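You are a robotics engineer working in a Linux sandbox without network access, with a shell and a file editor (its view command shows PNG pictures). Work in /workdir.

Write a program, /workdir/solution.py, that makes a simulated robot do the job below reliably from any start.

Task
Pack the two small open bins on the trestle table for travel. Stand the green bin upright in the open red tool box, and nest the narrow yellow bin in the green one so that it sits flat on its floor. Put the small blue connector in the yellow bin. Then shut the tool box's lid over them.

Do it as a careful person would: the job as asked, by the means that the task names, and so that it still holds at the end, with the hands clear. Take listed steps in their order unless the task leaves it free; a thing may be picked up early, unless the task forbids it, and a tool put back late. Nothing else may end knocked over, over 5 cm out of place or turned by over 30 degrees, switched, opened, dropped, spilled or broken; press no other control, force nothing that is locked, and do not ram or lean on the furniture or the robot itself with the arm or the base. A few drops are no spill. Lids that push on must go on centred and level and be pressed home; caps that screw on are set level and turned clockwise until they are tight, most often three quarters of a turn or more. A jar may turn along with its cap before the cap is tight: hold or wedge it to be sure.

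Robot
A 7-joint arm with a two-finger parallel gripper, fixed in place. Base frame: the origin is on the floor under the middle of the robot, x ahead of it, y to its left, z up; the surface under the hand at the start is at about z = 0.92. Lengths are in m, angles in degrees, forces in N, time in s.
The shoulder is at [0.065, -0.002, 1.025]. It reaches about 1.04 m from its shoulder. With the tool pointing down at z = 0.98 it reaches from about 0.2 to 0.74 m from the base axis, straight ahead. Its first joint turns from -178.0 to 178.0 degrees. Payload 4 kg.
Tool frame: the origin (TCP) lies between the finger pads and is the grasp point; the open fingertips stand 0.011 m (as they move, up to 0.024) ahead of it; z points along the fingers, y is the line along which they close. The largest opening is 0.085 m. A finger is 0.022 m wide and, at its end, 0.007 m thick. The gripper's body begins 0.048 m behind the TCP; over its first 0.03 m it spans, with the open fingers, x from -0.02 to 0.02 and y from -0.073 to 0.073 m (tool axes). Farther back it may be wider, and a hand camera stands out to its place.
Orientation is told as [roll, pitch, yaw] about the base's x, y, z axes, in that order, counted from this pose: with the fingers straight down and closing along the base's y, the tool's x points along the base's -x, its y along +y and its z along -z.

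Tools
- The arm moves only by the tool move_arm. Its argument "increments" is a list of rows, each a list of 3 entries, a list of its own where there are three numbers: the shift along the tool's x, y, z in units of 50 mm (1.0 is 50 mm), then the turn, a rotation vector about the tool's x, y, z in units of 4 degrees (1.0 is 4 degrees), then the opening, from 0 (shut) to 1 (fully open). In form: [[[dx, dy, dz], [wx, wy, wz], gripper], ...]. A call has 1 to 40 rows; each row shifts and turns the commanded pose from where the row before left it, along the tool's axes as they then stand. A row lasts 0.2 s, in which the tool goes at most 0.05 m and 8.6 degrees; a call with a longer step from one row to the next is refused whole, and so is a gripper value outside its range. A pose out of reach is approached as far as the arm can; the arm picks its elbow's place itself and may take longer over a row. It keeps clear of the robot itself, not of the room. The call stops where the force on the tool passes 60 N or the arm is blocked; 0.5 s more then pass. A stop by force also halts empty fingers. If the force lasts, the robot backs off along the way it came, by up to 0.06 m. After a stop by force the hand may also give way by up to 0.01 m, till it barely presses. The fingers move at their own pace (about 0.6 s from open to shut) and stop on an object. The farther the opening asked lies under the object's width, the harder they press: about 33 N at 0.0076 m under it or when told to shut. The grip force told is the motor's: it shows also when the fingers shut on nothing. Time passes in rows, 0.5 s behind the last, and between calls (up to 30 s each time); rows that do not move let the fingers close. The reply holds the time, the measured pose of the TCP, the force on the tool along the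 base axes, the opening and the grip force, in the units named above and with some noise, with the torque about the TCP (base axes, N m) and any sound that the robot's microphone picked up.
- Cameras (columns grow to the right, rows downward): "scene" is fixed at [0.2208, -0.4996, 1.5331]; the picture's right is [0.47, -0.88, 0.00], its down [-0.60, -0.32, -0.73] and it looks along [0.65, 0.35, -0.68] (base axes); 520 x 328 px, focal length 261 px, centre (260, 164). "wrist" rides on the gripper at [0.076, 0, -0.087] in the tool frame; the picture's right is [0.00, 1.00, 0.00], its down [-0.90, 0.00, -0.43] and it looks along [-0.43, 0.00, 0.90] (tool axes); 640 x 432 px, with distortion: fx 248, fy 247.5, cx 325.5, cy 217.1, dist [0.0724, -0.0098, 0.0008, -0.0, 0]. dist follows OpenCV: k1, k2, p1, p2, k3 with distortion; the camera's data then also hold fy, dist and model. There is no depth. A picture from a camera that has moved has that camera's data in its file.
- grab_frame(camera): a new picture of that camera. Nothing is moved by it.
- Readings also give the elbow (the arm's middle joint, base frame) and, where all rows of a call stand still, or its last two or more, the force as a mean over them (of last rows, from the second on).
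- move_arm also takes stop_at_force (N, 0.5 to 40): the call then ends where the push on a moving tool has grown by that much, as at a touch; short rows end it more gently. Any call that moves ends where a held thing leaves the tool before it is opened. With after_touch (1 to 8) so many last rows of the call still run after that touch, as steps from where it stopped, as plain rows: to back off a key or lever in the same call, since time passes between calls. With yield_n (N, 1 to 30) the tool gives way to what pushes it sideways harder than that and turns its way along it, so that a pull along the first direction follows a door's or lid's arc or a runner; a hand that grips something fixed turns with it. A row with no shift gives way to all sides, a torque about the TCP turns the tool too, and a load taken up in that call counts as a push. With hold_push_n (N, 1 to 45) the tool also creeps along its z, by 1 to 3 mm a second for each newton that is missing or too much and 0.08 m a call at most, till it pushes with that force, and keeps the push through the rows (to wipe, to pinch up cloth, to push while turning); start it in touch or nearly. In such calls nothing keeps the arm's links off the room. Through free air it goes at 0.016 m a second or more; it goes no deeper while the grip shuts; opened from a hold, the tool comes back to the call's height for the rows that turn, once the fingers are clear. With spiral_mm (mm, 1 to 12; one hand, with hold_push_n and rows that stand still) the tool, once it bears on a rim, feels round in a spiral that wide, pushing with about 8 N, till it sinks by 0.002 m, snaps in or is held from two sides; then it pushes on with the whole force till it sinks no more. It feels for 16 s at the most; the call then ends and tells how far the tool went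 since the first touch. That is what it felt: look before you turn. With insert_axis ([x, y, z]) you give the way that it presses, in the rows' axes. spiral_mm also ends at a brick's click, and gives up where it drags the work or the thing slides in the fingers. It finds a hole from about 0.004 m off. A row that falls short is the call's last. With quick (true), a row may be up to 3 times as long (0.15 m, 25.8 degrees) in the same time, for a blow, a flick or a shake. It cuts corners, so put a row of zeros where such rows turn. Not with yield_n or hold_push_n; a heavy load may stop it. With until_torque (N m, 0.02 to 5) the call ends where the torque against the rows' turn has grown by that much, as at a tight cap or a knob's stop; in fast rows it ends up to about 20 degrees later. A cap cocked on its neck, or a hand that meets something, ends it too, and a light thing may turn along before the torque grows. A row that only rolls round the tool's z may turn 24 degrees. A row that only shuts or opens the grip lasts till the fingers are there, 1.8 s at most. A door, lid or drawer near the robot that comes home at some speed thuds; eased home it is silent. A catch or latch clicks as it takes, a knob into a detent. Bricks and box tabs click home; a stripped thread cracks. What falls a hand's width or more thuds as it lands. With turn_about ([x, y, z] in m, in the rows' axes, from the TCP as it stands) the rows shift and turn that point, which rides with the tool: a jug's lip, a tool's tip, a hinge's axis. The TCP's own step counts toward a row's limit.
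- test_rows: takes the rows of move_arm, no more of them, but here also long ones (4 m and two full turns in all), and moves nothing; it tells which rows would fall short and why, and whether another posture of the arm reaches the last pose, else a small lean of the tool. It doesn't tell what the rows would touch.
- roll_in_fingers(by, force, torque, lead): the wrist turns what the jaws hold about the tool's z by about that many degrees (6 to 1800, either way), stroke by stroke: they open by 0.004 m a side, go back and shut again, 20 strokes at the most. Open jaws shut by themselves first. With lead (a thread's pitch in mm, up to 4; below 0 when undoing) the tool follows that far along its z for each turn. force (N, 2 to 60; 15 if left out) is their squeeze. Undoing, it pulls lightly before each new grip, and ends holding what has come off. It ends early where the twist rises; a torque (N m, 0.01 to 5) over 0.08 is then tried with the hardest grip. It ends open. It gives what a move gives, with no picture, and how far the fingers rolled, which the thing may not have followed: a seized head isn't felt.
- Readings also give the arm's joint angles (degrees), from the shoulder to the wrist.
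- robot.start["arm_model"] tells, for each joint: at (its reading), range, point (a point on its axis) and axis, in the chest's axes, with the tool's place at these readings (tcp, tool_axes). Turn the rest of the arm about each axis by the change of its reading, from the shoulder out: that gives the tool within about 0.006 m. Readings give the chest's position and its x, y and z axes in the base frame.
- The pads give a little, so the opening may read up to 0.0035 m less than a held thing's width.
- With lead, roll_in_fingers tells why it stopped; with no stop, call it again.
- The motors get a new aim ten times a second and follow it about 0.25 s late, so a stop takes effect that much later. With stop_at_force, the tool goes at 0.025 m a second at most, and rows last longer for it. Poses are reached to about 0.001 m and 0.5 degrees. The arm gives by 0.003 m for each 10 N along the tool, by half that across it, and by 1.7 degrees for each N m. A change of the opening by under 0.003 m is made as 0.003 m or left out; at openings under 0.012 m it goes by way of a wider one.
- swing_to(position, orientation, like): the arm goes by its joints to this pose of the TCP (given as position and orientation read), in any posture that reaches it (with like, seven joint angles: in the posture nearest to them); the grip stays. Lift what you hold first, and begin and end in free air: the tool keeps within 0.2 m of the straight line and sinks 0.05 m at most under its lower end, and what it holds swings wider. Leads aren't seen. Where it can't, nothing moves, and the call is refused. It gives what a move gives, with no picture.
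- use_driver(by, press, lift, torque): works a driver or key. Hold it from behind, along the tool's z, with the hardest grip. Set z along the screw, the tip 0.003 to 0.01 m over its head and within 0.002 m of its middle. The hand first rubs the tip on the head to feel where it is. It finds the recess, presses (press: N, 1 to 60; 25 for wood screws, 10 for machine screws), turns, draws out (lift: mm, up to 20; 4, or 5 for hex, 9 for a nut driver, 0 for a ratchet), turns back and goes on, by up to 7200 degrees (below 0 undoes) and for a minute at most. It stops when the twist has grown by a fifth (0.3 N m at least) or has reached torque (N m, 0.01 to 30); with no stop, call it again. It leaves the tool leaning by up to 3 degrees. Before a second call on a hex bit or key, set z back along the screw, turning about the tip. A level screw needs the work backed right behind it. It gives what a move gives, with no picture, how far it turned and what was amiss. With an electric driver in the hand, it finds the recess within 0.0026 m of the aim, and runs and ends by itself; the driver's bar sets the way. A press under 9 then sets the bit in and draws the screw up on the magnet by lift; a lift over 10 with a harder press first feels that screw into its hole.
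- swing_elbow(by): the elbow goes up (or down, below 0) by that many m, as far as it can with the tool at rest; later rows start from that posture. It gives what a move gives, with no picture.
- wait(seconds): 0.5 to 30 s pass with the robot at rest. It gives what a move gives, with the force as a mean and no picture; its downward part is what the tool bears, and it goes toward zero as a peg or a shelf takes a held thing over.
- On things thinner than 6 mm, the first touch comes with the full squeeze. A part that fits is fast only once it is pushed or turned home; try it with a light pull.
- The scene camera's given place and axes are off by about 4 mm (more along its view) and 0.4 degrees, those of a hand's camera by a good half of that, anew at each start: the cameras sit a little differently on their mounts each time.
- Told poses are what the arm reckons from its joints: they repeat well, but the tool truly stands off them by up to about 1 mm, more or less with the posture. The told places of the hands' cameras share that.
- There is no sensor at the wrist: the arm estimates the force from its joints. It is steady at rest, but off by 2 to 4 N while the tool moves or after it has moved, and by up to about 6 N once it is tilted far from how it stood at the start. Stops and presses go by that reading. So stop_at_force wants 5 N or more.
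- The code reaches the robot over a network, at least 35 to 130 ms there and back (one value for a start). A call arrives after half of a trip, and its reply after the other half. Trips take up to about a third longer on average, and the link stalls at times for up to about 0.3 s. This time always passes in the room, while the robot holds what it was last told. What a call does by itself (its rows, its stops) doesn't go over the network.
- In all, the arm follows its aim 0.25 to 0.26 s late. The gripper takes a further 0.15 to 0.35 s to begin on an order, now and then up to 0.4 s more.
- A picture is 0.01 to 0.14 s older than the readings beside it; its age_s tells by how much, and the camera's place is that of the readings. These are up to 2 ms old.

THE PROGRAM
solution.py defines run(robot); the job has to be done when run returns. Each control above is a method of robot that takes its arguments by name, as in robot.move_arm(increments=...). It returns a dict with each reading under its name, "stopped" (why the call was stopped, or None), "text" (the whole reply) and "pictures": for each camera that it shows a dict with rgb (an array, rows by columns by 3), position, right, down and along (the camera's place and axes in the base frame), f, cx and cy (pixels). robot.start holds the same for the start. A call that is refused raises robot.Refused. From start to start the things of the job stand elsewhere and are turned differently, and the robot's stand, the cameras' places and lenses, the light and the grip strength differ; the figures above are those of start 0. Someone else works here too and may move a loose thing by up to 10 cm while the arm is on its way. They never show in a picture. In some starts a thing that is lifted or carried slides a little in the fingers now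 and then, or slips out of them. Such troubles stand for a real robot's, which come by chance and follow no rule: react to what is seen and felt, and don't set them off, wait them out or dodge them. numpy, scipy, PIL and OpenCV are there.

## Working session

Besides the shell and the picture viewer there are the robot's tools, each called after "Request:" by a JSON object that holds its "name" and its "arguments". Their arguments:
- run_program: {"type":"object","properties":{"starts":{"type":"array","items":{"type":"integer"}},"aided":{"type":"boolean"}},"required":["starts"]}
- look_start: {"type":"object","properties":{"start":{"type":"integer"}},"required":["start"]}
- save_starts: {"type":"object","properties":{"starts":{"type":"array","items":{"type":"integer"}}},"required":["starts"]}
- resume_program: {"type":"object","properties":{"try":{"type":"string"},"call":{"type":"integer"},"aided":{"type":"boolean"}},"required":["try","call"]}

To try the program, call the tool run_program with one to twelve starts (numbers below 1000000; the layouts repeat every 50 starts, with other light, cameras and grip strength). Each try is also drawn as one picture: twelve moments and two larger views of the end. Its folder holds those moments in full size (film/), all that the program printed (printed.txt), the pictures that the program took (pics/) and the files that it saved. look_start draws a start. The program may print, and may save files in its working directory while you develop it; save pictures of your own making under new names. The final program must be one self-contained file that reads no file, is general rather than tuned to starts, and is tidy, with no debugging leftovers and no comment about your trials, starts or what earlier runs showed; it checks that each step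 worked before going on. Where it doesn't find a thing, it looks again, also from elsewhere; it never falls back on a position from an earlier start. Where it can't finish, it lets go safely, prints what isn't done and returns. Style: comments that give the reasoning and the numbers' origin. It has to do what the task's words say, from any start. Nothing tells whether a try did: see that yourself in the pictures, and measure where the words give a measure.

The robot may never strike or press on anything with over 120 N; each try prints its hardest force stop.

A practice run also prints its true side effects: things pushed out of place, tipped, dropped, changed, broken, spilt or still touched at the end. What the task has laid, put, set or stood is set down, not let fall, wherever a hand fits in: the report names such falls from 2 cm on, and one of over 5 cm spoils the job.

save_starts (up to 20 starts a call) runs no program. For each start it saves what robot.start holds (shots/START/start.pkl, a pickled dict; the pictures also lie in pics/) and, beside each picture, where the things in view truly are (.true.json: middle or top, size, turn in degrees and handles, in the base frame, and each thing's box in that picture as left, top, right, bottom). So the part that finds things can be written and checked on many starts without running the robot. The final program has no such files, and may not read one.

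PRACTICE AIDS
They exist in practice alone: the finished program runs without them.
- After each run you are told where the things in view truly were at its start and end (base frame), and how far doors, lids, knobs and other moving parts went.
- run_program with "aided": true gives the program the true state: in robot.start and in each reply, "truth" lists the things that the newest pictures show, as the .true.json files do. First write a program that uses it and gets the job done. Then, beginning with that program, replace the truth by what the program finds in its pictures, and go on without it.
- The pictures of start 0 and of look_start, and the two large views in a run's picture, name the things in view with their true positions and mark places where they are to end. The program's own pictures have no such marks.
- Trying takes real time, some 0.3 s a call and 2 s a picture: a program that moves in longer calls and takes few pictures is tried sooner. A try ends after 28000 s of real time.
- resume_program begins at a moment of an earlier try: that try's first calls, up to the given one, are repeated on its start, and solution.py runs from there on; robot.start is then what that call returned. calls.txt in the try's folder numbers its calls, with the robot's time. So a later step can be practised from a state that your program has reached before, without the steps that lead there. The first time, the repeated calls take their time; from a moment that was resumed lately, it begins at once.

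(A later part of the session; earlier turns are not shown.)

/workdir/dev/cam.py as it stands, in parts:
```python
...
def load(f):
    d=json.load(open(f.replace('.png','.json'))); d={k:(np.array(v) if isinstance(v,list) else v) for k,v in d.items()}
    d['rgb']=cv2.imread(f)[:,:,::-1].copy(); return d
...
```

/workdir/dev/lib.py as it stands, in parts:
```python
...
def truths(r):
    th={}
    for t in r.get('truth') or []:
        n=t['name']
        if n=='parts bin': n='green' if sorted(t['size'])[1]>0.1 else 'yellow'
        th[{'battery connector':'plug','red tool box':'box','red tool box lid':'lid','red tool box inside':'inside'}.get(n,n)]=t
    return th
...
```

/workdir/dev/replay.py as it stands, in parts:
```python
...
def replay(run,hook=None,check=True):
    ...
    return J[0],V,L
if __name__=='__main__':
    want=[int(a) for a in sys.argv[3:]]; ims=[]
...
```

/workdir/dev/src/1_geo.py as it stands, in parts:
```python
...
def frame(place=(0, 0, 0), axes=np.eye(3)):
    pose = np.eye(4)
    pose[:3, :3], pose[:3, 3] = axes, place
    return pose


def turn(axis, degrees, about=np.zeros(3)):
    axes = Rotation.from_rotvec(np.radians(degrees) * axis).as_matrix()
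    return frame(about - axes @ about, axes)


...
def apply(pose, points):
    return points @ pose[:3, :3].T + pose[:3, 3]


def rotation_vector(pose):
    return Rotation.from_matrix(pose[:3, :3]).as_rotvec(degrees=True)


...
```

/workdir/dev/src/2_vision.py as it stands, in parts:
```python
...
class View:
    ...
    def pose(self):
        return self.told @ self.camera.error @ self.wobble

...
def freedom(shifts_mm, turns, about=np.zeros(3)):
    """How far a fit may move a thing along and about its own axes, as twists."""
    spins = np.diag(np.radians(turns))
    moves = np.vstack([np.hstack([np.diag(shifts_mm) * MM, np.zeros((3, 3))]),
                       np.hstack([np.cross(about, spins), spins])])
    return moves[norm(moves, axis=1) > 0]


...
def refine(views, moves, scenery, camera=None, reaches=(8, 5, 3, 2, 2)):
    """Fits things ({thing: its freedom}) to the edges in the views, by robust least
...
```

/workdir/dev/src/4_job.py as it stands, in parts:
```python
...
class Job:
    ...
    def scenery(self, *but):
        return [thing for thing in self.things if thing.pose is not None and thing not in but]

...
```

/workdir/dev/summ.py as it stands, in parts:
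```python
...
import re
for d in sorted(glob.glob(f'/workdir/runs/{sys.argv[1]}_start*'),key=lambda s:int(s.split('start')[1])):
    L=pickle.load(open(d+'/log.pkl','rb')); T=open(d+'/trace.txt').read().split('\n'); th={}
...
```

```bash
cd /workdir/runs; for s in 1 3 4 5 6 7 8 9 10 11 12 13; do echo -n "$s: "; awk '$2=="hold"{gsub(/\[/,"",$3); printf "%s:(%s,%s) ", $1,$3,$5} $2=="SETBACK"{printf "!!%s ",$1} $2=="grip"{printf "G%s ",$3}' 011_start$s/trace.txt; echo; done; cd ../dev; python - <<'E'
import pickle
for s,c in ((5,18),(5,65),(7,18),(8,18),(8,36),(9,40),(11,24),(13,23)):
    L=pickle.load(open(f'/workdir/runs/011_start{s}/log.pkl','rb'))
    r=L[c][2]; p=[x[2] for x in L[:c] if 'position' in x[2]][-1]
    print(s,c,r['stopped'][:22],len(L[c][1]['increments']),'dt %.1f'%(r['time']-p['time']),p['position'],r['position'],r['grip_width'],p['grasp_force'],[l for l in r['text'].split('\n') if 'sound' in l or 'heard' in l])
E
```

```text
1: G4.20 17:(-0.5,81.5) 20:(-0.1,88.2) 22:(-0.2,88.1) 24:(0.5,88.4) G4.20 43:(-0.0,54.1) 46:(-0.7,64.6) 48:(-0.6,64.7) 50:(-0.8,64.5) 52:(-0.1,65.3) 56:(-1.2,64.8) G17.90 
3: G3.90 17:(1.4,81.3) 20:(0.2,81.1) 22:(0.1,81.9) G3.90 39:(-0.2,53.3) 43:(2.3,54.3) 45:(2.9,54.6) 47:(3.0,54.7) 49:(3.6,55.1) 53:(3.6,56.6) G18.00 
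4: G4.00 17:(1.4,81.1) 21:(2.0,85.1) 23:(1.8,83.9) G4.00 41:(-0.3,54.5) 45:(-2.0,53.6) 47:(-1.7,53.3) 49:(-2.4,53.0) 51:(-1.7,52.7) 55:(-2.7,53.5) G18.20 
5: G3.80 17:(1.1,81.4) !!18 G3.80 35:(0.6,80.5) 38:(1.9,83.5) 40:(1.7,83.4) G3.80 64:(-0.4,53.7) !!65 G3.80 82:(-0.7,54.4) 85:(0.5,57.5) 87:(1.0,58.3) 89:(1.1,57.7) 91:(-0.8,58.4) 93:(-0.9,57.7) 97:(-1.2,57.5) G17.80 
6: G3.90 17:(1.3,82.9) 21:(-0.3,81.9) 23:(-0.6,82.6) G3.90 40:(-0.0,55.3) 43:(-2.6,54.2) 45:(-2.1,54.4) 47:(-3.5,54.3) 49:(-2.4,54.3) 51:(-3.7,54.2) 53:(-4.4,54.9) 57:(-3.5,54.8) G17.90 
7: G3.80 17:(-1.3,97.3) !!18 G3.80 35:(-0.4,84.3) 38:(-1.5,83.9) 40:(-0.9,83.4) G3.80 57:(-0.1,54.5) 60:(2.0,54.3) 62:(2.1,54.0) 64:(1.4,59.7) 66:(0.8,59.3) 68:(1.0,59.5) 72:(0.6,59.5) G18.50 
8: G4.00 17:(-0.5,81.0) !!18 G4.00 35:(1.7,81.4) !!36 G4.00 53:(-0.0,81.6) 56:(0.1,98.8) 58:(-0.2,99.5) 60:(-0.5,100.1) G4.00 78:(0.3,70.1) 81:(-0.2,76.5) 83:(0.1,77.1) 85:(-0.5,76.3) 87:(-0.4,82.6) 89:(-0.3,83.0) 93:(-2.0,81.9) G24.40 
9: G4.00 17:(-0.2,81.7) 20:(-0.3,83.5) 22:(1.8,85.4) G4.00 39:(2.7,56.3) !!40 G4.00 57:(-0.0,54.1) 60:(0.1,61.3) 62:(0.4,60.3) 64:(0.5,61.2) 66:(-0.2,60.4) 70:(-0.9,60.4) G18.00 
10: G3.90 17:(0.1,81.2) 20:(0.5,81.3) 22:(-0.2,81.9) G3.90 39:(-0.5,54.7) 42:(0.2,54.4) 44:(0.1,54.3) 46:(0.7,55.7) 48:(-0.3,55.2) 50:(-0.3,54.8) 54:(-1.3,55.3) G17.90 
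11: G4.00 23:(-0.1,82.6) !!24 G4.00 48:(0.5,83.0) 52:(-0.4,87.7) 54:(-0.8,89.0) G4.00 71:(-0.1,54.5) 74:(0.5,52.9) 76:(0.3,54.3) 78:(-0.8,54.5) 80:(-0.6,54.1) 84:(-1.3,52.7) G18.00 
12: G4.00 17:(0.8,84.2) 20:(0.5,90.3) 22:(-0.6,90.8) 24:(1.0,91.7) G4.00 41:(-0.5,54.4) 44:(-0.0,57.6) 46:(-0.5,56.9) 48:(-0.4,56.4) 52:(-0.3,56.6) G18.00 
13: G4.00 17:(-1.2,95.0) 20:(1.1,104.4) 22:(0.1,105.2) !!23 G4.00 55:(-0.5,54.4) 59:(0.7,56.3) 61:(0.1,54.7) 63:(-0.2,56.0) 65:(-1.1,55.2) 67:(-2.2,55.3) 71:(-1.9,55.8) G18.00 
5 18 stopped in row 5: the  35 dt 1.7 [0.4284, 0.0746, 1.0157] [0.4252, 0.0448, 1.1189] 0.0 40.1 []
5 65 stopped in row 8: the  31 dt 2.4 [0.4207, -0.0618, 0.9928] [0.401, -0.1429, 1.0951] 0.0 39.7 ['heard: thud']
7 18 stopped in row 38: the 40 dt 8.6 [0.4709, 0.0394, 1.0159] [0.5673, -0.1078, 1.138] 0.0 8.0 []
8 18 stopped in row 5: the  40 dt 1.9 [0.3819, 0.3985, 1.016] [0.3918, 0.3465, 1.1181] 0.0 37.8 []
8 36 stopped in row 7: the  40 dt 2.1 [0.3775, 0.3934, 1.0153] [0.399, 0.2976, 1.119] 0.0 37.8 ['heard: thud']
9 40 stopped in row 13: the 30 dt 3.5 [0.4257, -0.1804, 0.9919] [0.403, -0.1446, 1.0976] 0.0 27.3 ['heard: thud']
11 24 stopped in row 5: the  40 dt 2.0 [0.4956, 0.1858, 1.0164] [0.4781, 0.1438, 1.1205] 0.0 29.0 []
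13 23 stopped in row 15: the 15 dt 3.8 [0.6119, 0.0025, 1.1306] [0.6123, 0.0028, 1.0577] 0.0 35.8 []
```

View /workdir/runs/011_start7/film.png

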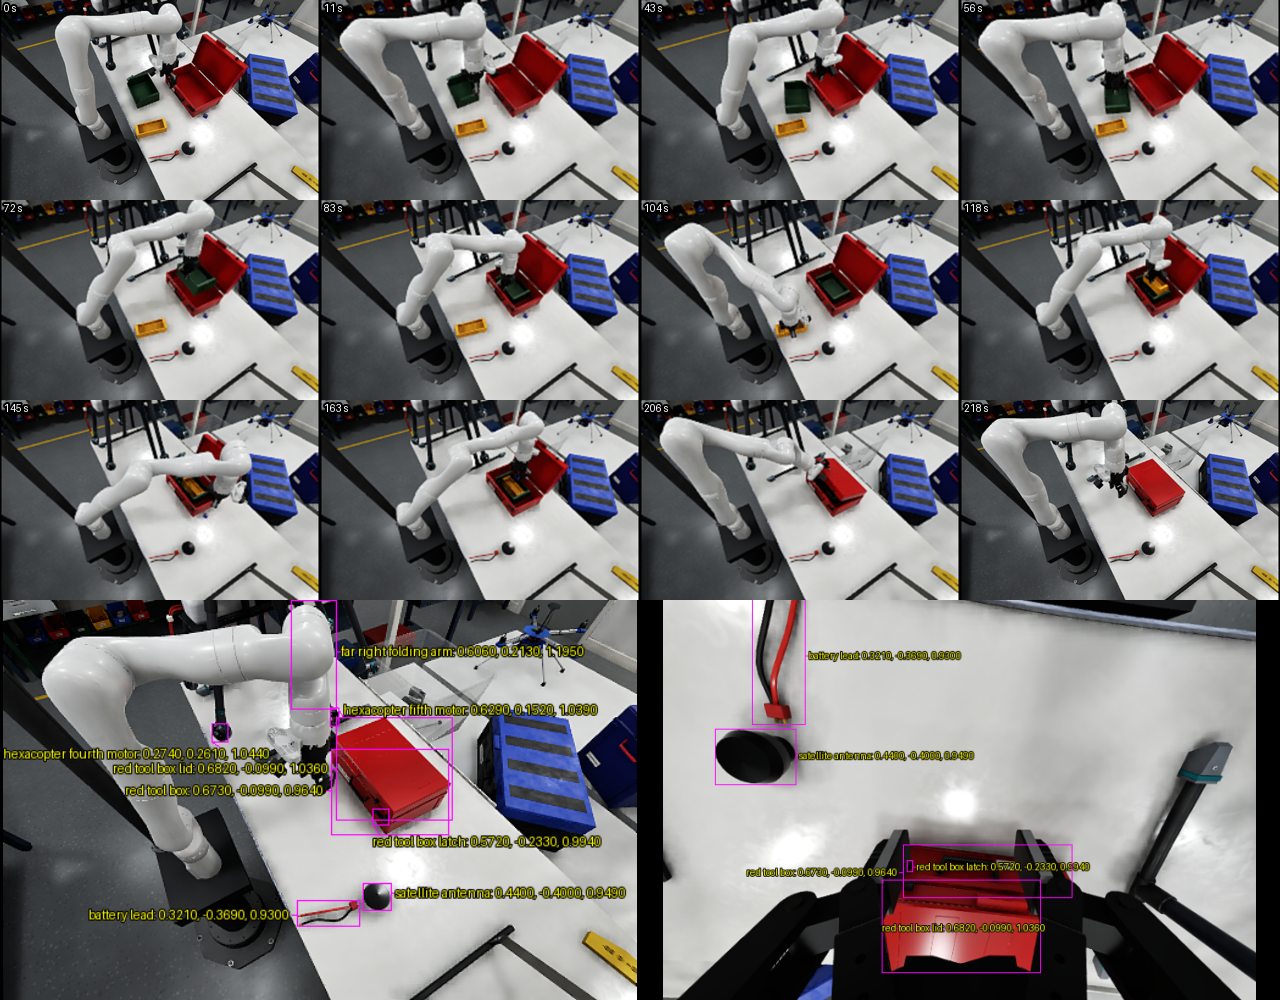

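```bash
cd /workdir/runs; grep -E "^(17|20|22|23) " 011_start13/trace.txt | cut -c1-130; grep -E "^(53|56|58|60|62|78|81|83|87|89|93|95) " 011_start8/trace.txt | grep -v room | cut -c1-130; grep -E "^17 " 011_start7/trace.txt; cd ../dev; python replay.py 011_start13 1.5 17 22
```

```text
17 fit green  0.47 83 [1.1 -1.3 -2.5 -0.0 0.3 0.3] err [-2.0 0.8 13.0] yaw -0.4 tilt 0.3/0
17 fit green  0.47 83 [1.1 -1.3 -2.5 -0.0 0.3 0.3] err [-2.0 0.8 13.0] yaw -0.4 tilt 0.3/0
17 fit green  0.96 225 [1.0 -1.0 5.3 0.0 -0.1 0.1] err [-1.9 0.5 0.8] yaw -0.4 tilt 0.1/0
17 hold [-1.2 -74.0 95.0 0.4 179.9 -0.0] 4.00
20 fit green  0.65 161 [-2.6 0.3 -13.4 -0.0 -0.5 0.1] err [2.8 -1.1 -8.5] yaw 0.0 tilt 0.5/3
20 fit green  0.65 161 [-2.6 0.3 -13.4 -0.0 -0.5 0.1] err [2.8 -1.1 -8.5] yaw 0.0 tilt 0.5/3
20 fit green  0.92 224 [4.7 0.9 3.9 -0.0 -4.8 0.2] err [-0.9 -0.7 -4.5] yaw -0.2 tilt 0.3/3
20 hold [1.1 -69.9 104.4 0.2 179.6 -0.0] 4.00
20 fit red to 0.90 55 [0.0 -1.8 0.0 0.0 0.0 0.1] err [-2.8 -0.4 -0.6] yaw 0.1 tilt 0.0/0
20 steer [-2.3 2.2 -9.4 -0.0 -0.3 -0.3]
20 room 15.00
22 fit green  0.91 224 [1.0 0.1 -0.8 -0.0 -0.4 0.4] err [-0.8 -1.5 -4.9] yaw 0.5 tilt 0.4/3
22 hold [0.1 -69.8 105.2 0.8 179.2 0.0] 4.00
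22 fit red to 0.91 58 [0.0 -0.2 0.0 0.0 0.0 0.0] err [-3.0 -0.4 -0.6] yaw 0.1 tilt 0.0/0
22 steer [1.0 -0.1 -0.8 -0.0 -0.4 0.3]
22 room 15.00
23 SETBACK the held thing left the tool
53 fit green  0.92 289 [-0.0 -1.0 -1.2 -0.0 -0.1 0.0] err [0.7 -2.3 -0.0] yaw 0.4 tilt 0.1/0
53 hold [-0.0 74.0 81.6 180.0 -0.0 -0.1] 4.00
56 fit green  0.49 98 [-8.8 1.5 1.5 0.0 5.2 -0.1] err [2.5 -4.2 12.1] yaw -0.2 tilt 6.0/2
56 fit green  0.49 98 [-8.8 1.5 1.5 0.0 5.2 -0.1] err [2.5 -4.2 12.1] yaw -0.2 tilt 6.0/2
56 fit green  0.61 135 [0.0 1.5 5.8 -0.0 -0.6 -0.1] err [-0.1 0.6 -6.4] yaw 0.1 tilt 3.0/2
56 hold [0.1 73.2 98.8 180.0 0.0 -0.4] 4.00
56 fit red to 0.97 64 [-0.0 -0.3 0.0 0.0 0.0 -0.2] err [-0.3 -1.9 -0.5] yaw -0.1 tilt 0.0/0
56 steer [0.2 0.5 -17.2 -0.0 -0.1 0.2]
58 fit green  0.63 139 [-0.3 -0.2 -0.7 0.0 0.2 0.0] err [0.1 0.6 -6.0] yaw -0.1 tilt 4.5/3
58 fit green  0.63 139 [-0.3 -0.2 -0.7 0.0 0.2 0.0] err [0.1 0.6 -6.0] yaw -0.1 tilt 4.5/3
58 hold [-0.2 73.4 99.5 180.0 -0.0 -0.0] 4.00
58 fit red to 0.94 67 [0.0 0.1 0.0 0.0 0.0 -0.1] err [-0.3 -1.9 -0.5] yaw -0.2 tilt 0.0/0
58 steer [-0.3 -0.2 -0.7 -0.0 0.2 0.1]
60 fit green  0.76 259 [-0.3 -0.8 -0.6 -0.0 0.0 0.0] err [0.1 1.3 -6.6] yaw -0.2 tilt 0.0/1
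60 hold [-0.5 74.2 100.1 180.0 -0.1 0.0] 4.00
60 fit red to 0.84 88 [-0.3 1.2 0.0 0.0 0.0 0.7] err [0.5 -0.9 -0.5] yaw 0.5 tilt 0.0/0
60 steer [-0.6 0.3 -0.7 0.0 0.0 -0.6]
62 set down -5.62 
78 fit yellow 0.95 151 [-0.3 1.9 -14.7 -0.0 0.2 -0.2] err [0.4 -1.1 0.2] yaw -0.3 tilt 0.2/0
78 hold [0.3 -31.1 70.1 0.4 -179.8 -0.0] 4.00
81 fit yellow 0.94 155 [0.5 -1.1 -6.5 0.0 -0.5 0.3] err [0.5 -1.6 -1.7] yaw 0.0 tilt 9.6/8
81 hold [-0.2 -32.2 76.5 0.1 179.6 0.0] 4.00
81 fit green  0.69 114 [-0.6 1.7 -0.0 -0.0 -0.0 0.0] err [-0.2 -2.1 -0.2] yaw 0.7 tilt 0.0/0
81 steer [1.1 -2.7 -6.6 0.0 -0.5 0.3]
83 fit yellow 0.90 148 [-0.3 -0.2 -0.6 0.0 -0.1 -0.1] err [0.6 -1.5 -2.8] yaw -0.4 tilt 9.8/8
83 hold [0.1 -32.4 77.1 -0.1 179.6 0.0] 4.00
83 fit green  0.70 110 [-0.1 0.1 -0.0 -0.0 -0.0 -0.0] err [-0.2 -2.2 -0.2] yaw 0.6 tilt 0.0/0
83 steer [-0.2 -0.3 -0.6 -0.0 -0.1 -0.1]
87 fit yellow 0.85 142 [-0.2 0.9 -6.3 -0.0 0.5 -0.0] err [2.4 -0.5 -6.4] yaw -0.6 tilt 6.1/6
87 hold [-0.4 -32.1 82.6 0.1 179.9 0.0] 4.00
87 fit green  0.87 216 [0.8 0.1 -0.0 0.0 -0.0 0.0] err [-0.4 -1.5 -0.2] yaw 0.5 tilt 0.0/0
87 steer [-1.0 0.8 -6.3 0.0 0.5 -0.0]
89 fit yellow 0.91 152 [-0.1 0.5 -0.4 -0.0 -0.3 0.1] err [1.6 -0.8 -6.3] yaw -0.4 tilt 5.6/5
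89 hold [-0.3 -31.6 83.0 0.2 179.6 0.0] 4.00
89 fit green  0.89 220 [-0.4 0.2 0.1 -0.0 -0.0 -0.1] err [-0.2 -2.0 -0.2] yaw 0.5 tilt 0.0/0
89 steer [0.4 0.3 -0.4 -0.0 -0.3 0.2]
93 fit yellow 0.92 154 [1.7 -0.7 1.1 0.0 -0.6 0.2] err [0.8 0.1 -4.9] yaw 0.7 tilt 3.1/2
93 hold [-2.0 -32.3 81.9 0.6 178.9 0.0] 4.00
93 fit green  0.92 245 [1.5 -0.5 0.0 -0.0 -0.0 0.0] err [0.1 -1.5 -0.1] yaw 0.5 tilt 0.0/0
93 steer [0.2 -0.2 1.1 -0.0 -0.6 0.2]
95 set down -3.60 
17 fit green  0.59 147 [1.4 -1.4 -18.0 -0.0 -2.4 0.1] err [-1.5 -0.6 -3.2] yaw -0.1 tilt 2.4/0
17 fit green  0.59 147 [1.4 -1.4 -18.0 -0.0 -2.4 0.1] err [-1.5 -0.6 -3.2] yaw -0.1 tilt 2.4/0
17 fit green  0.62 152 [2.2 -0.7 4.6 -0.0 -2.2 0.7] err [-1.6 -0.7 -2.2] yaw -0.2 tilt 2.2/0
17 hold [-1.3 -74.6 97.3 -0.0 177.8 0.0] 3.80
END Diverged('done')
```

View /workdir/dev/c.png

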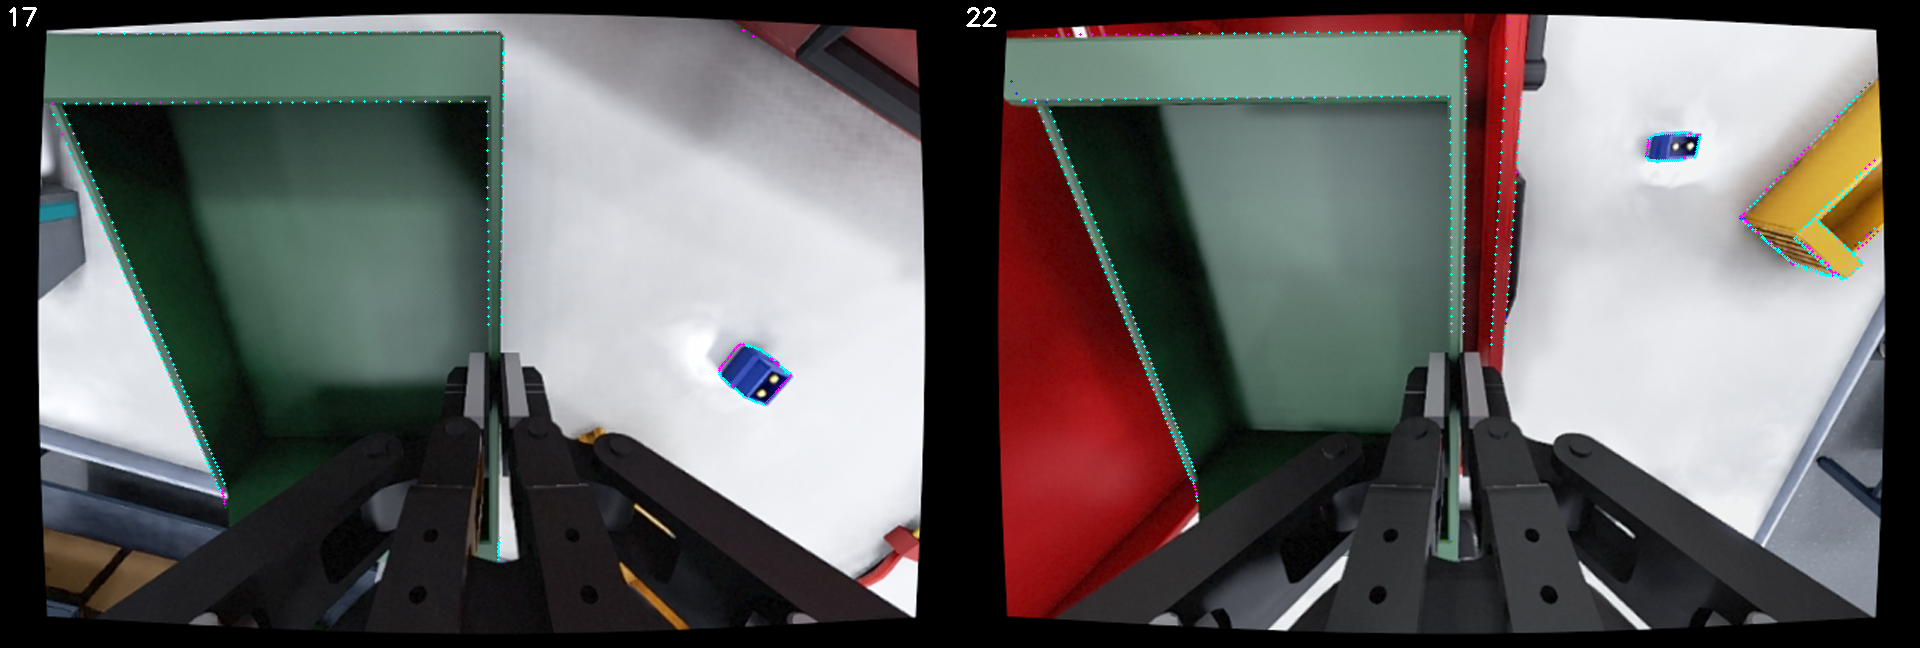

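```bash
cd /workdir/dev; nproc; cat > cases.py <<'E'
# collects (view, guess, scenery, truth) at each check_hold of logged runs
from replay import *
from multiprocessing import Pool
def one(run):
    out=[]; oc=Job.check_hold
    def nc(s):
        t=s.held; guess=s.arm.aim@s.hold; v=oc(s)
        if t is not s.plug:
            th=truths(lib.LOG[-1][2]).get(t.name.split()[0])
            out.append(dict(run=run,call=len(lib.LOG)-1,view=v,name=t.name,guess=guess,aim=s.arm.aim,picked=s.picked_at,fit=t.pose,poses=[x.pose for x in s.things],truth=th))
        return v
    Job.check_hold=nc
    replay(run); Job.check_hold=oc
    return out
if __name__=='__main__':
    runs=[d.split('/')[-1] for d in glob.glob(f'/workdir/runs/{sys.argv[1]}_start*')]
    C=sum(Pool(4).map(one,runs),[]); pickle.dump(C,open('/tmp/hold.pkl','wb')); print(len(C))
E
time python cases.py 011 2>&1 | tail -3
```

```text
2
Trying again: the held thing left the tool.
Done.
124
real	3m34.442s
user	6m20.622s
sys	0m28.463s
```

```bash
cd /workdir/dev; cat > t15.py <<'E'
from lib import *
C=pickle.load(open('/tmp/hold.pkl','rb'))
class R: start=pickle.load(open('/workdir/shots/0/start.pkl','rb'))
j=Job(R)
def variant(name,fn):
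    E={'green bin':[],'yellow bin':[]}; last={}
    for c in C:
        if not c['truth']: continue
        for t,p in zip(j.things,c['poses']): t.pose=p
        t=j.green if c['name'][0]=='g' else j.yellow
        key=(c['run'],c['picked'].tobytes())
        if key not in last: last[key]=dict(nominal=inv(c['aim'])@c['guess'],hold=inv(c['aim'])@c['guess'],first=True)
        st=last[key]; share=fn(t,c,st); st['hold']=inv(c['aim'])@t.pose; st['first']=False
        e=(t.middle-c['truth']['centre'])*1000@t.pose[:3,:3]
        E[t.name].append([*e,t.tilt-c['truth']['tilt'],share*10]); c[name]=E[t.name][-1]
    for k,v in E.items():
        v=np.array(v); print(name,k,'mean',v.mean(0),'sd',v.std(0),'max',np.abs(v).max(0),'minshare %.2f'%(v[:,4].min()/10))
def old(t,c,st): t.pose=c['fit']; return 1
def mk(y,sag,yaw,reset):
    def fn(t,c,st):
        # start from the accepted slide, but the nominal y, sag and yaw
        h=inv(c['aim'])@c['fit']
        if reset:
            d=inv(st['nominal'])@h; about=apply(inv(st['nominal']),0.012*Z); m=apply(d,about)-about
            h=st['nominal']@frame(m*(1,0,1))@turn(Y,rotation_vector(d)[1],about)
        t.pose=c['aim']@h
        moves=freedom((10,y,10),(sag,10,yaw),about=apply(inv(h),0.012*Z))
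        return refine([c['view']],{t:moves},j.scenery())[t][0]
    return fn
variant('old',old)
variant('reset',mk(.7,0,.5,1))
variant('sag1',mk(.7,1,.5,1))
variant('sag3',mk(.7,3,.5,1))
variant('sag3y2',mk(2,3,1,1))
for c in C:
    if 'old' in c and (abs(c['old'][2])>3 or abs(c['sag3'][2])>3): print(c['run'],c['call'],c['name'][0],np.array(c['old']),np.array(c['sag3']),np.array(c['sag3y2']))
E
python t15.py
```

```text
old green bin mean [ 0.72 -0.4  -0.88 -0.32 10.  ] sd [1.1  0.9  1.96 0.84 0.  ] max [ 3.46  1.95  6.62  2.65 10.  ] minshare 1.00
old yellow bin mean [ 0.04 -0.08  1.2   0.18 10.  ] sd [1.01 0.99 1.78 0.47 0.  ] max [ 2.74  2.1   6.59  2.33 10.  ] minshare 1.00
reset green bin mean [ 0.69 -0.26 -0.72 -0.4   8.37] sd [1.09 0.99 1.87 0.76 0.85] max [3.49 2.4  6.5  2.72 9.82] minshare 0.63
reset yellow bin mean [ 0.01 -0.1   1.18  0.2   8.96] sd [0.98 0.92 1.83 0.41 0.65] max [2.54 1.82 7.2  1.99 9.78] minshare 0.65
sag1 green bin mean [ 0.65 -0.55 -1.77  0.3   8.71] sd [1.21 1.06 2.2  0.92 0.92] max [3.73 2.64 7.02 2.6  9.85] minshare 0.63
sag1 yellow bin mean [ 0.01 -0.09  1.17  0.27  9.02] sd [1.01 0.91 1.74 0.45 0.61] max [2.88 1.76 6.5  2.76 9.77] minshare 0.68
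sag3 green bin mean [ 0.74 -0.82 -2.95  1.    8.9 ] sd [1.3  1.21 2.55 1.25 0.88] max [3.79 3.16 7.33 3.71 9.85] minshare 0.63
sag3 yellow bin mean [ 0.03 -0.05  1.26  0.33  9.05] sd [0.98 1.04 1.42 0.7  0.58] max [2.96 2.43 6.19 4.35 9.79] minshare 0.71
sag3y2 green bin mean [ 0.73 -0.8  -3.11  1.08  8.97] sd [1.29 1.25 2.62 1.32 0.86] max [3.84 3.14 7.46 3.57 9.89] minshare 0.63
sag3y2 yellow bin mean [ 0.07 -0.07  1.17  0.3   9.05] sd [1.   1.12 1.49 0.74 0.57] max [2.99 2.71 6.51 4.45 9.78] minshare 0.71
011_start3 20 g [ 0.39 -0.61  1.32 -0.63 10.  ] [ 0.91 -1.51 -3.03  1.93  9.01] [ 0.9  -1.49 -3.64  2.42  9.35]
011_start3 47 y [-0.04 -0.68  2.82  0.16 10.  ] [ 0.1  -0.42  3.12 -0.1   8.85] [ 0.1  -0.41  3.12 -0.1   8.85]
011_start8 35 g [-0.22 -0.08  0.53  0.2  10.  ] [-0.59 -0.99 -3.05  2.23  9.14] [-0.55 -0.94 -3.06  2.28  9.  ]
011_start8 56 g [ 0.48 -0.04 -6.38  1.03 10.  ] [ 0.43 -0.04 -6.93  1.45  6.36] [ 0.4  -0.02 -6.94  1.48  6.36]
011_start8 58 g [ 0.34 -0.05 -6.06  1.5  10.  ] [ 0.4  -0.14 -6.51  1.79  6.27] [ 0.41 -0.17 -6.51  1.77  6.27]
011_start8 60 g [ 0.84 -0.95 -6.62 -0.96 10.  ] [ 0.78 -0.55 -7.22 -0.23  7.31] [ 0.78 -0.56 -7.21 -0.26  7.35]
011_start8 87 y [-1.44 -1.08 -6.59  0.07 10.  ] [-0.87  1.29  0.98 -0.18  9.1 ] [-0.89  1.26  0.94 -0.14  9.13]
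011_start8 89 y [-1.19 -0.17 -6.4   0.55 10.  ] [-0.88  2.25  1.07  0.15  8.46] [-0.9   2.32  1.13  0.13  8.5 ]
011_start8 93 y [-0.58 -0.4  -4.93  1.06 10.  ] [-0.91 -0.89 -6.19  1.19  8.93] [-0.78 -0.85 -6.51  1.78  9.16]
011_start6 21 g [-0.42 -1.95 -1.04 -0.69 10.  ] [ 0.15 -3.16 -6.87  1.9   9.61] [ 0.13 -3.14 -6.88  1.94  9.61]
011_start6 23 g [-0.1  -1.62 -0.71 -0.86 10.  ] [ 0.28 -2.54 -5.03  1.69  8.98] [ 0.35 -2.67 -4.97  1.55  8.74]
011_start7 17 g [ 0.71 -1.59 -2.19  2.22 10.  ] [-0.68 -2.78 -5.92  3.15  9.12] [-0.67 -2.79 -5.76  3.02  8.95]
011_start7 35 g [ 0.96 -0.12 -1.15 -0.58 10.  ] [ 1.01 -0.85 -4.02  0.77  8.88] [ 0.95 -0.79 -4.22  0.96  9.29]
011_start7 38 g [-0.5   0.23 -0.48 -0.66 10.  ] [ 0.45 -1.25 -6.48  2.62  8.98] [ 0.3  -1.08 -6.9   3.08  9.21]
011_start7 40 g [-0.28  1.04 -0.36 -0.52 10.  ] [ 0.79 -0.51 -6.15  2.49  8.87] [ 0.73 -0.5  -7.29  3.33  9.13]
011_start11 23 g [-0.86  0.14 -0.57 -0.92 10.  ] [-0.98 -0.65 -3.47  0.77  8.64] [-0.94 -0.61 -3.54  0.86  8.81]
011_start11 52 g [-0.94  0.02  0.27 -0.88 10.  ] [-1.16 -1.17 -3.35  1.03  9.36] [-1.1  -1.13 -3.37  1.09  9.51]
011_start11 54 g [-0.33 -0.85 -0.29 -0.91 10.  ] [-1.24 -1.6  -3.64  1.11  9.4 ] [-1.2  -1.54 -3.65  1.18  9.47]
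011_start13 20 g [-0.74  0.92 -4.47 -2.65 10.  ] [-0.74  0.96 -3.86 -2.52  9.  ] [-0.77  0.8  -5.26 -2.27  9.19]
011_start13 22 g [-1.5   0.84 -4.84 -2.56 10.  ] [-1.5   0.92 -3.73 -2.18  8.94] [-1.54  0.75 -5.26 -2.45  9.23]
011_start1 20 g [-0.26  0.25  0.23 -0.74 10.  ] [-1.45 -1.15 -3.65  0.4   9.6 ] [-1.42 -1.13 -3.68  0.42  9.7 ]
011_start1 22 g [ 0.14  0.07  1.14 -0.65 10.  ] [-1.18 -1.49 -3.05  1.25  9.72] [-1.17 -1.48 -3.07  1.27  9.75]
011_start1 24 g [ 0.59 -0.11  0.75  0.02 10.  ] [-0.63 -1.48 -3.67  2.53  9.63] [-0.57 -1.42 -3.63  2.55  9.74]
011_start1 56 y [ 1.79 -0.15  2.24  0.45 10.  ] [ 1.36 -1.92 -3.42  4.35  9.34] [ 1.43 -1.86 -3.35  4.45  9.34]
011_start5 40 g [ 2.67 -1.47  0.1   0.2  10.  ] [ 3.13 -2.56 -5.64  3.71  9.06] [ 3.12 -2.55 -5.46  3.57  8.93]
011_start4 17 g [ 1.38 -1.75  0.5   0.   10.  ] [ 2.42 -2.87 -4.25  1.92  7.26] [ 2.53 -3.04 -4.35  1.88  7.33]
011_start4 21 g [ 2.21 -1.67 -3.06  0.06 10.  ] [ 2.19  1.34 -2.62  1.24  8.91] [ 2.11  1.52 -2.88  1.61  8.86]
011_start4 51 y [-0.22  1.62  3.16  0.05 10.  ] [-0.45  1.08  2.13  0.41  8.78] [-0.34  1.33  2.37  0.3   8.83]
011_start4 55 y [ 0.92  1.57  3.67  0.39 10.  ] [0.44 0.82 2.13 0.71 8.21] [0.55 0.99 2.28 0.81 8.2 ]
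011_start10 20 g [ 2.66 -0.5  -0.19 -0.85 10.  ] [ 3.34 -2.45 -7.33  3.1   9.23] [ 3.34 -2.46 -7.46  3.18  9.23]
011_start10 22 g [ 3.46 -0.67 -0.65 -0.86 10.  ] [ 3.79 -1.76 -4.86  1.55  9.65] [ 3.84 -1.86 -4.9   1.5   9.6 ]
011_start9 20 g [-0.19  0.25  1.2  -0.32 10.  ] [ 1.51 -1.85 -3.81  1.47  9.67] [ 1.53 -1.88 -3.81  1.43  9.77]
011_start9 22 g [ 1.93 -1.01  0.08 -0.2  10.  ] [ 2.43 -2.25 -4.73  1.94  8.7 ] [ 2.42 -2.24 -4.67  1.91  8.7 ]
```

```bash
cd /workdir/dev; ls; wc -l src/*; cat src/1_geo.py
```

```text
base.py
build.sh
c.png
calls.py
cam.py
cases.py
col.py
crop.py
devwrap.py
geo.py
lib.py
m.py
m1.png
m2.png
m3.png
mont.py
mount0.pkl
replay.py
replay_patch.py
s0_scene.png
s0_wrist.png
src
src_v1
sub.py
summ.py
survey_job.py
t1.py
t10.py
t11.py
t12.py
t13.py
t14.py
t15.py
t2.py
t3.py
t4.py
t5.py
t6.py
t7.py
t8.py
t9.py
tab.py
  259 src/1_geo.py
  290 src/2_vision.py
  130 src/3_arm.py
  549 src/4_job.py
 1228 total
"""Packs two parts bins and a connector into the red tool box and shuts its lid.

Every thing is a small model made of convex solids. Its pose is found by laying
that model over the pictures: roughly by colour, then finely by its edges. The
same models tell where the hand has room. Each step measures before it acts,
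measures again afterwards, and is repeated if the result is not what was meant.

Poses are 4x4 matrices in the base frame, lengths are in m and angles in
degrees. Only the models' dimensions, measured from close pictures, are in mm.
"""
import functools
import itertools

import cv2
import numpy as np
from numpy.linalg import inv, norm
from scipy.spatial import ConvexHull
from scipy.spatial.transform import Rotation

MM = 0.001
X, Y, Z = np.eye(3)


class Setback(Exception):
    """A step did not go as planned; the text says what was seen or felt."""


# ------------------------------------------------------------------ geometry

def frame(place=(0, 0, 0), axes=np.eye(3)):
    pose = np.eye(4)
    pose[:3, :3], pose[:3, 3] = axes, place
    return pose


def turn(axis, degrees, about=np.zeros(3)):
    axes = Rotation.from_rotvec(np.radians(degrees) * axis).as_matrix()
    return frame(about - axes @ about, axes)


def twist(six):
    """A small move: three shifts, then a rotation vector in radians."""
    return frame(six[:3], Rotation.from_rotvec(six[3:]).as_matrix())


def raised(pose, height):
    return frame(height * Z) @ pose


def apply(pose, points):
    return points @ pose[:3, :3].T + pose[:3, 3]


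def rotation_vector(pose):
    return Rotation.from_matrix(pose[:3, :3]).as_rotvec(degrees=True)


def unit(vector):
    return vector / (norm(vector) + 1e-12)


def angle_between(a, b):
    return np.degrees(np.arctan2(norm(np.cross(a, b)), a @ b))


def heading(vector):
    return np.degrees(np.arctan2(vector[1], vector[0]))


def close(a, b, distance, degrees):
    step = inv(a) @ b
    return norm(step[:3, 3]) < distance and norm(rotation_vector(step)) < degrees


def block(x0, x1, y0, y1, z0, z1):
    return np.array(list(itertools.product((x0, x1), (y0, y1), (z0, z1)))) * MM


def prism(x0, x1, section):
    section = np.array(section, float)
    section = section[ConvexHull(section).vertices]
    return np.array([(x, y, z) for x in (x0, x1) for y, z in section]) * MM


def faces_and_edges(corners, spacing):
    """A convex solid's face planes, points along its edges and their directions."""
    planes = ConvexHull(corners).equations
    planes = planes[np.unique(planes.round(5), axis=0, return_index=True)[1]]
    on = np.abs(corners @ planes[:, :3].T + planes[:, 3]) < 1e-6
    points, directions = [], []
    for i, j in itertools.combinations(range(len(corners)), 2):
        edge = corners[j] - corners[i]
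        if (on[i] & on[j]).sum() >= 2:
            count = int(np.ceil(norm(edge) / spacing))
            points += [corners[i] + edge * (k + 0.5) / count for k in range(count)]
            directions += [edge / norm(edge)] * count
    return planes, np.array(points), np.array(directions)


class Shape:
    """A union of convex solids, each given by its corners. Fittings are solids that
    only enclose some part, so their edges are not looked for in pictures."""

    def __init__(self, solids, spacing=3 * MM, fittings=()):
        self.corners, self.spacing = np.vstack(solids), spacing
        self.planes, self.edges, directions = zip(*(faces_and_edges(s, spacing) for s in (*solids, *fittings)))
        self.points, self.directions = np.vstack(self.edges), np.vstack(directions)
        self.true_edge = np.arange(len(self.points)) < sum(map(len, self.edges[:len(solids)]))
        low, high = self.points.min(0), self.points.max(0)
        self.middle, self.size = (low + high) / 2, high - low
        # The silhouette is the hull of these points. Those between the corners
        # stand in for corners that lie behind a close camera.
        rim = self.corners[ConvexHull(self.corners).vertices]
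        self.outline = np.vstack([rim, faces_and_edges(rim, 0.04)[1]])

    def cast(self, eye, rays):
        """At what multiple of each ray the shape is first met, and its normal there."""
        nearest, normals = np.full(len(rays), np.inf), np.zeros((len(rays), 3))
        for planes in self.planes:
            rate = rays @ planes[:, :3].T
            rate[np.abs(rate) < 1e-12] = 1e-12
            when = -(planes[:, :3] @ eye + planes[:, 3]) / rate
            entries = np.where(rate < 0, when, -np.inf)
            enter, leave = entries.max(1), np.where(rate > 0, when, np.inf).min(1)
            hit = (enter < leave) & (enter > 0) & (enter < nearest)
            nearest[hit], normals[hit] = enter[hit], planes[entries[hit].argmax(1), :3]
        return nearest, normals

    def distance(self, points, limit):
        """How near the points come (never too high; below 0 inside), up to limit."""
        points = points[(np.abs(points - self.middle) < self.size / 2 + limit).all(1)]
        return min((points @ p[:, :3].T + p[:, 3]).max(1).min(initial=limit) for p in self.planes)


def clearance(shape, pose, things, limit=0.015):
    """The gap between a shape and some things. Solids that meet do so with an
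    edge of one of them, so it is enough to test the edges both ways."""
    gap = limit
    for thing in things:
        relative = inv(thing.pose) @ pose
        gap = thing.shape.distance(apply(relative, shape.points), gap) if gap > 0 else gap
        gap = shape.distance(apply(inv(relative), thing.shape.points), gap) if gap > 0 else gap
    return gap


# -------------------------------------------------------------------- models

TABLE_TOP = 0.92     # as the robot's description gives it
WALL = 4 * MM        # a bin's walls
BIN_FLOOR = 3 * MM
BOX_FLOOR = 7 * MM


def parts_bin(length, width, height, ledge_from, front):
    """A stacking bin by its half length and half width, from the middle of its
    foot. The tall wall is at +y and the low one at -y. Both ends carry a ledge
    that stands 7 mm inward and 3 mm outward; the +x end has ribs below it."""
    body = length - 3
    solids = [block(-body, body, -width, width, 0, 3),
              block(-body, body, width - 4, width, 0, height),
              block(-body, body, -width, 4 - width, 0, front),
              block(body, length, ledge_from + 3, width - 3, 2, height - 4)]
    end = [(-width, 0), (width, 0), (width, height), (ledge_from, height), (-width, front - 2)]
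    for side in (1, -1):
        solids += [prism(side * (body - 4), side * body, end),
                   block(side * (length - 14), side * length, ledge_from, width, height - 4, height)]
    return Shape(solids)


def tool_box():
    """The box from the middle of its foot, with the hinge at +y."""
    solids = [block(-160, 160, -100, 100, 0, 7)]
    for side in (1, -1):
        solids += [block(-160, 160, side * 93, side * 100, 0, 79),
                   block(side * 154.5, side * 160, -100, 100, 0, 79),
                   block(-161.6, 161.6, side * 93, side * 101.7, 79, 87),
                   block(side * 154.5, side * 161.6, -101.7, 101.7, 79, 87)]
    handle, open_latch = block(-42, 56, -125, -100, 35, 62), block(100, 162, -118, -102, 55, 82)
    return Shape(solids, 5 * MM, fittings=[handle, open_latch])


def box_lid():
    """The shut lid from the middle of its hinge: a tray with a tab in front."""
    return Shape([block(-160, 160, -202, -2, 33, 39),
                  block(-160, 160, -202, -196, 2, 39), block(-160, 160, -8, -2, 2, 39),
                  block(-160, -154, -202, -2, 2, 39), block(154, 160, -202, -2, 2, 39),
                  block(-68, 2, -218, -202, 22, 30)],
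                 5 * MM, fittings=[block(88, 104, -216, -202, 8, 20)])    # the latch's peg


def connector():
    """A bevelled body with a narrower shroud on top."""
    bevelled = [(x, y) for a, b in ((11.5, 6), (8.5, 8.7)) for x in (a, -a) for y in (b, -b)]
    body = np.array([(x, y, z) for x, y in bevelled for z in (0, 12)]) * MM
    return Shape([body, block(-10.5, 10.5, -6.7, 6.7, 12, 24)], 1.5 * MM)


def fingertip(opening):
    """How far the fingertips stand ahead of the TCP: they ride on 57.5 mm links,
    which gives the robot's stated 0.011 m when open and 0.024 m when shut."""
    return np.sqrt(0.0575 ** 2 - (opening / 2 - 0.0057) ** 2) - 0.033


@functools.lru_cache(maxsize=None)
def hand(opening_mm):
    """The gripper in the tool frame. The last three solids lie behind the camera."""
    h, tip = opening_mm / 2, fingertip(opening_mm * MM) / MM
    joint, crank = tip - 44.5, 0.8 * (1 - opening_mm / 85)
    knee = (30.6 + 31.5 * np.cos(crank) + 3.7 * np.sin(crank),
            -83.5 + 31.5 * np.sin(crank) - 3.7 * np.cos(crank))

    def link(half, *ends):
        return prism(-half, half, [(y + 7 * np.cos(a), z + 7 * np.sin(a))
                                   for y, z in ends for a in np.arange(6) * np.pi / 3])

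    finger = [block(-11, 11, h, h + 7.5, tip - 37.5, tip),
              prism(-11, 11, [(h + 7, tip - 7.5), (h + 14, tip - 9.5), (h + 15, joint + 8), (h + 7, joint)]),
              link(13.5, (h + 7.5, joint), (h + 25, joint - 6.5)),
              link(19.5, (h + 7.5, joint), (13.2, -77.5)),
              link(11, (h + 25, joint - 6.5), knee),
              link(11, knee, (30.6, -83.5))]
    return Shape(finger + [solid * (1, -1, 1) for solid in finger] + [
        block(-30, 30, -38, 38, -140, -66),            # palm
        block(60, 100, -15, 15, -120, -70),            # camera
        block(-65, -30, -25, 25, -140, -75),           # plug housing
        block(-46, 80, -46, 46, -260, -125)], 5 * MM)  # wrist


HINGE = frame((0, 0.102, 0.087))
LID_OPEN = 100     # the lid's stop


def lid_at(box_pose, degrees):
    return box_pose @ HINGE @ turn(X, -degrees)


class Thing:
    """Something on the table. Its pose is None while its place is not known."""

    def __init__(self, name, colour, shape, floor=None):
        self.name, self.colour, self.shape, self.floor = name, colour, shape, floor
        self.pose = None

    @property
    def middle(self):
        return apply(self.pose, self.shape.middle)

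    @property
    def tilt(self):
        return angle_between(self.pose[:3, 2], Z)

    def heights(self, pose=None):
        """Its lowest and highest point, where it is or at the given pose."""
        z = apply(self.pose if pose is None else pose, self.shape.corners)[:, 2]
        return z.min(), z.max()

    def encloses(self, place):
        """Whether the place lies over its foot."""
        return (np.abs(apply(inv(self.pose), place)[:2]) < self.shape.corners.max(0)[:2]).all()
```

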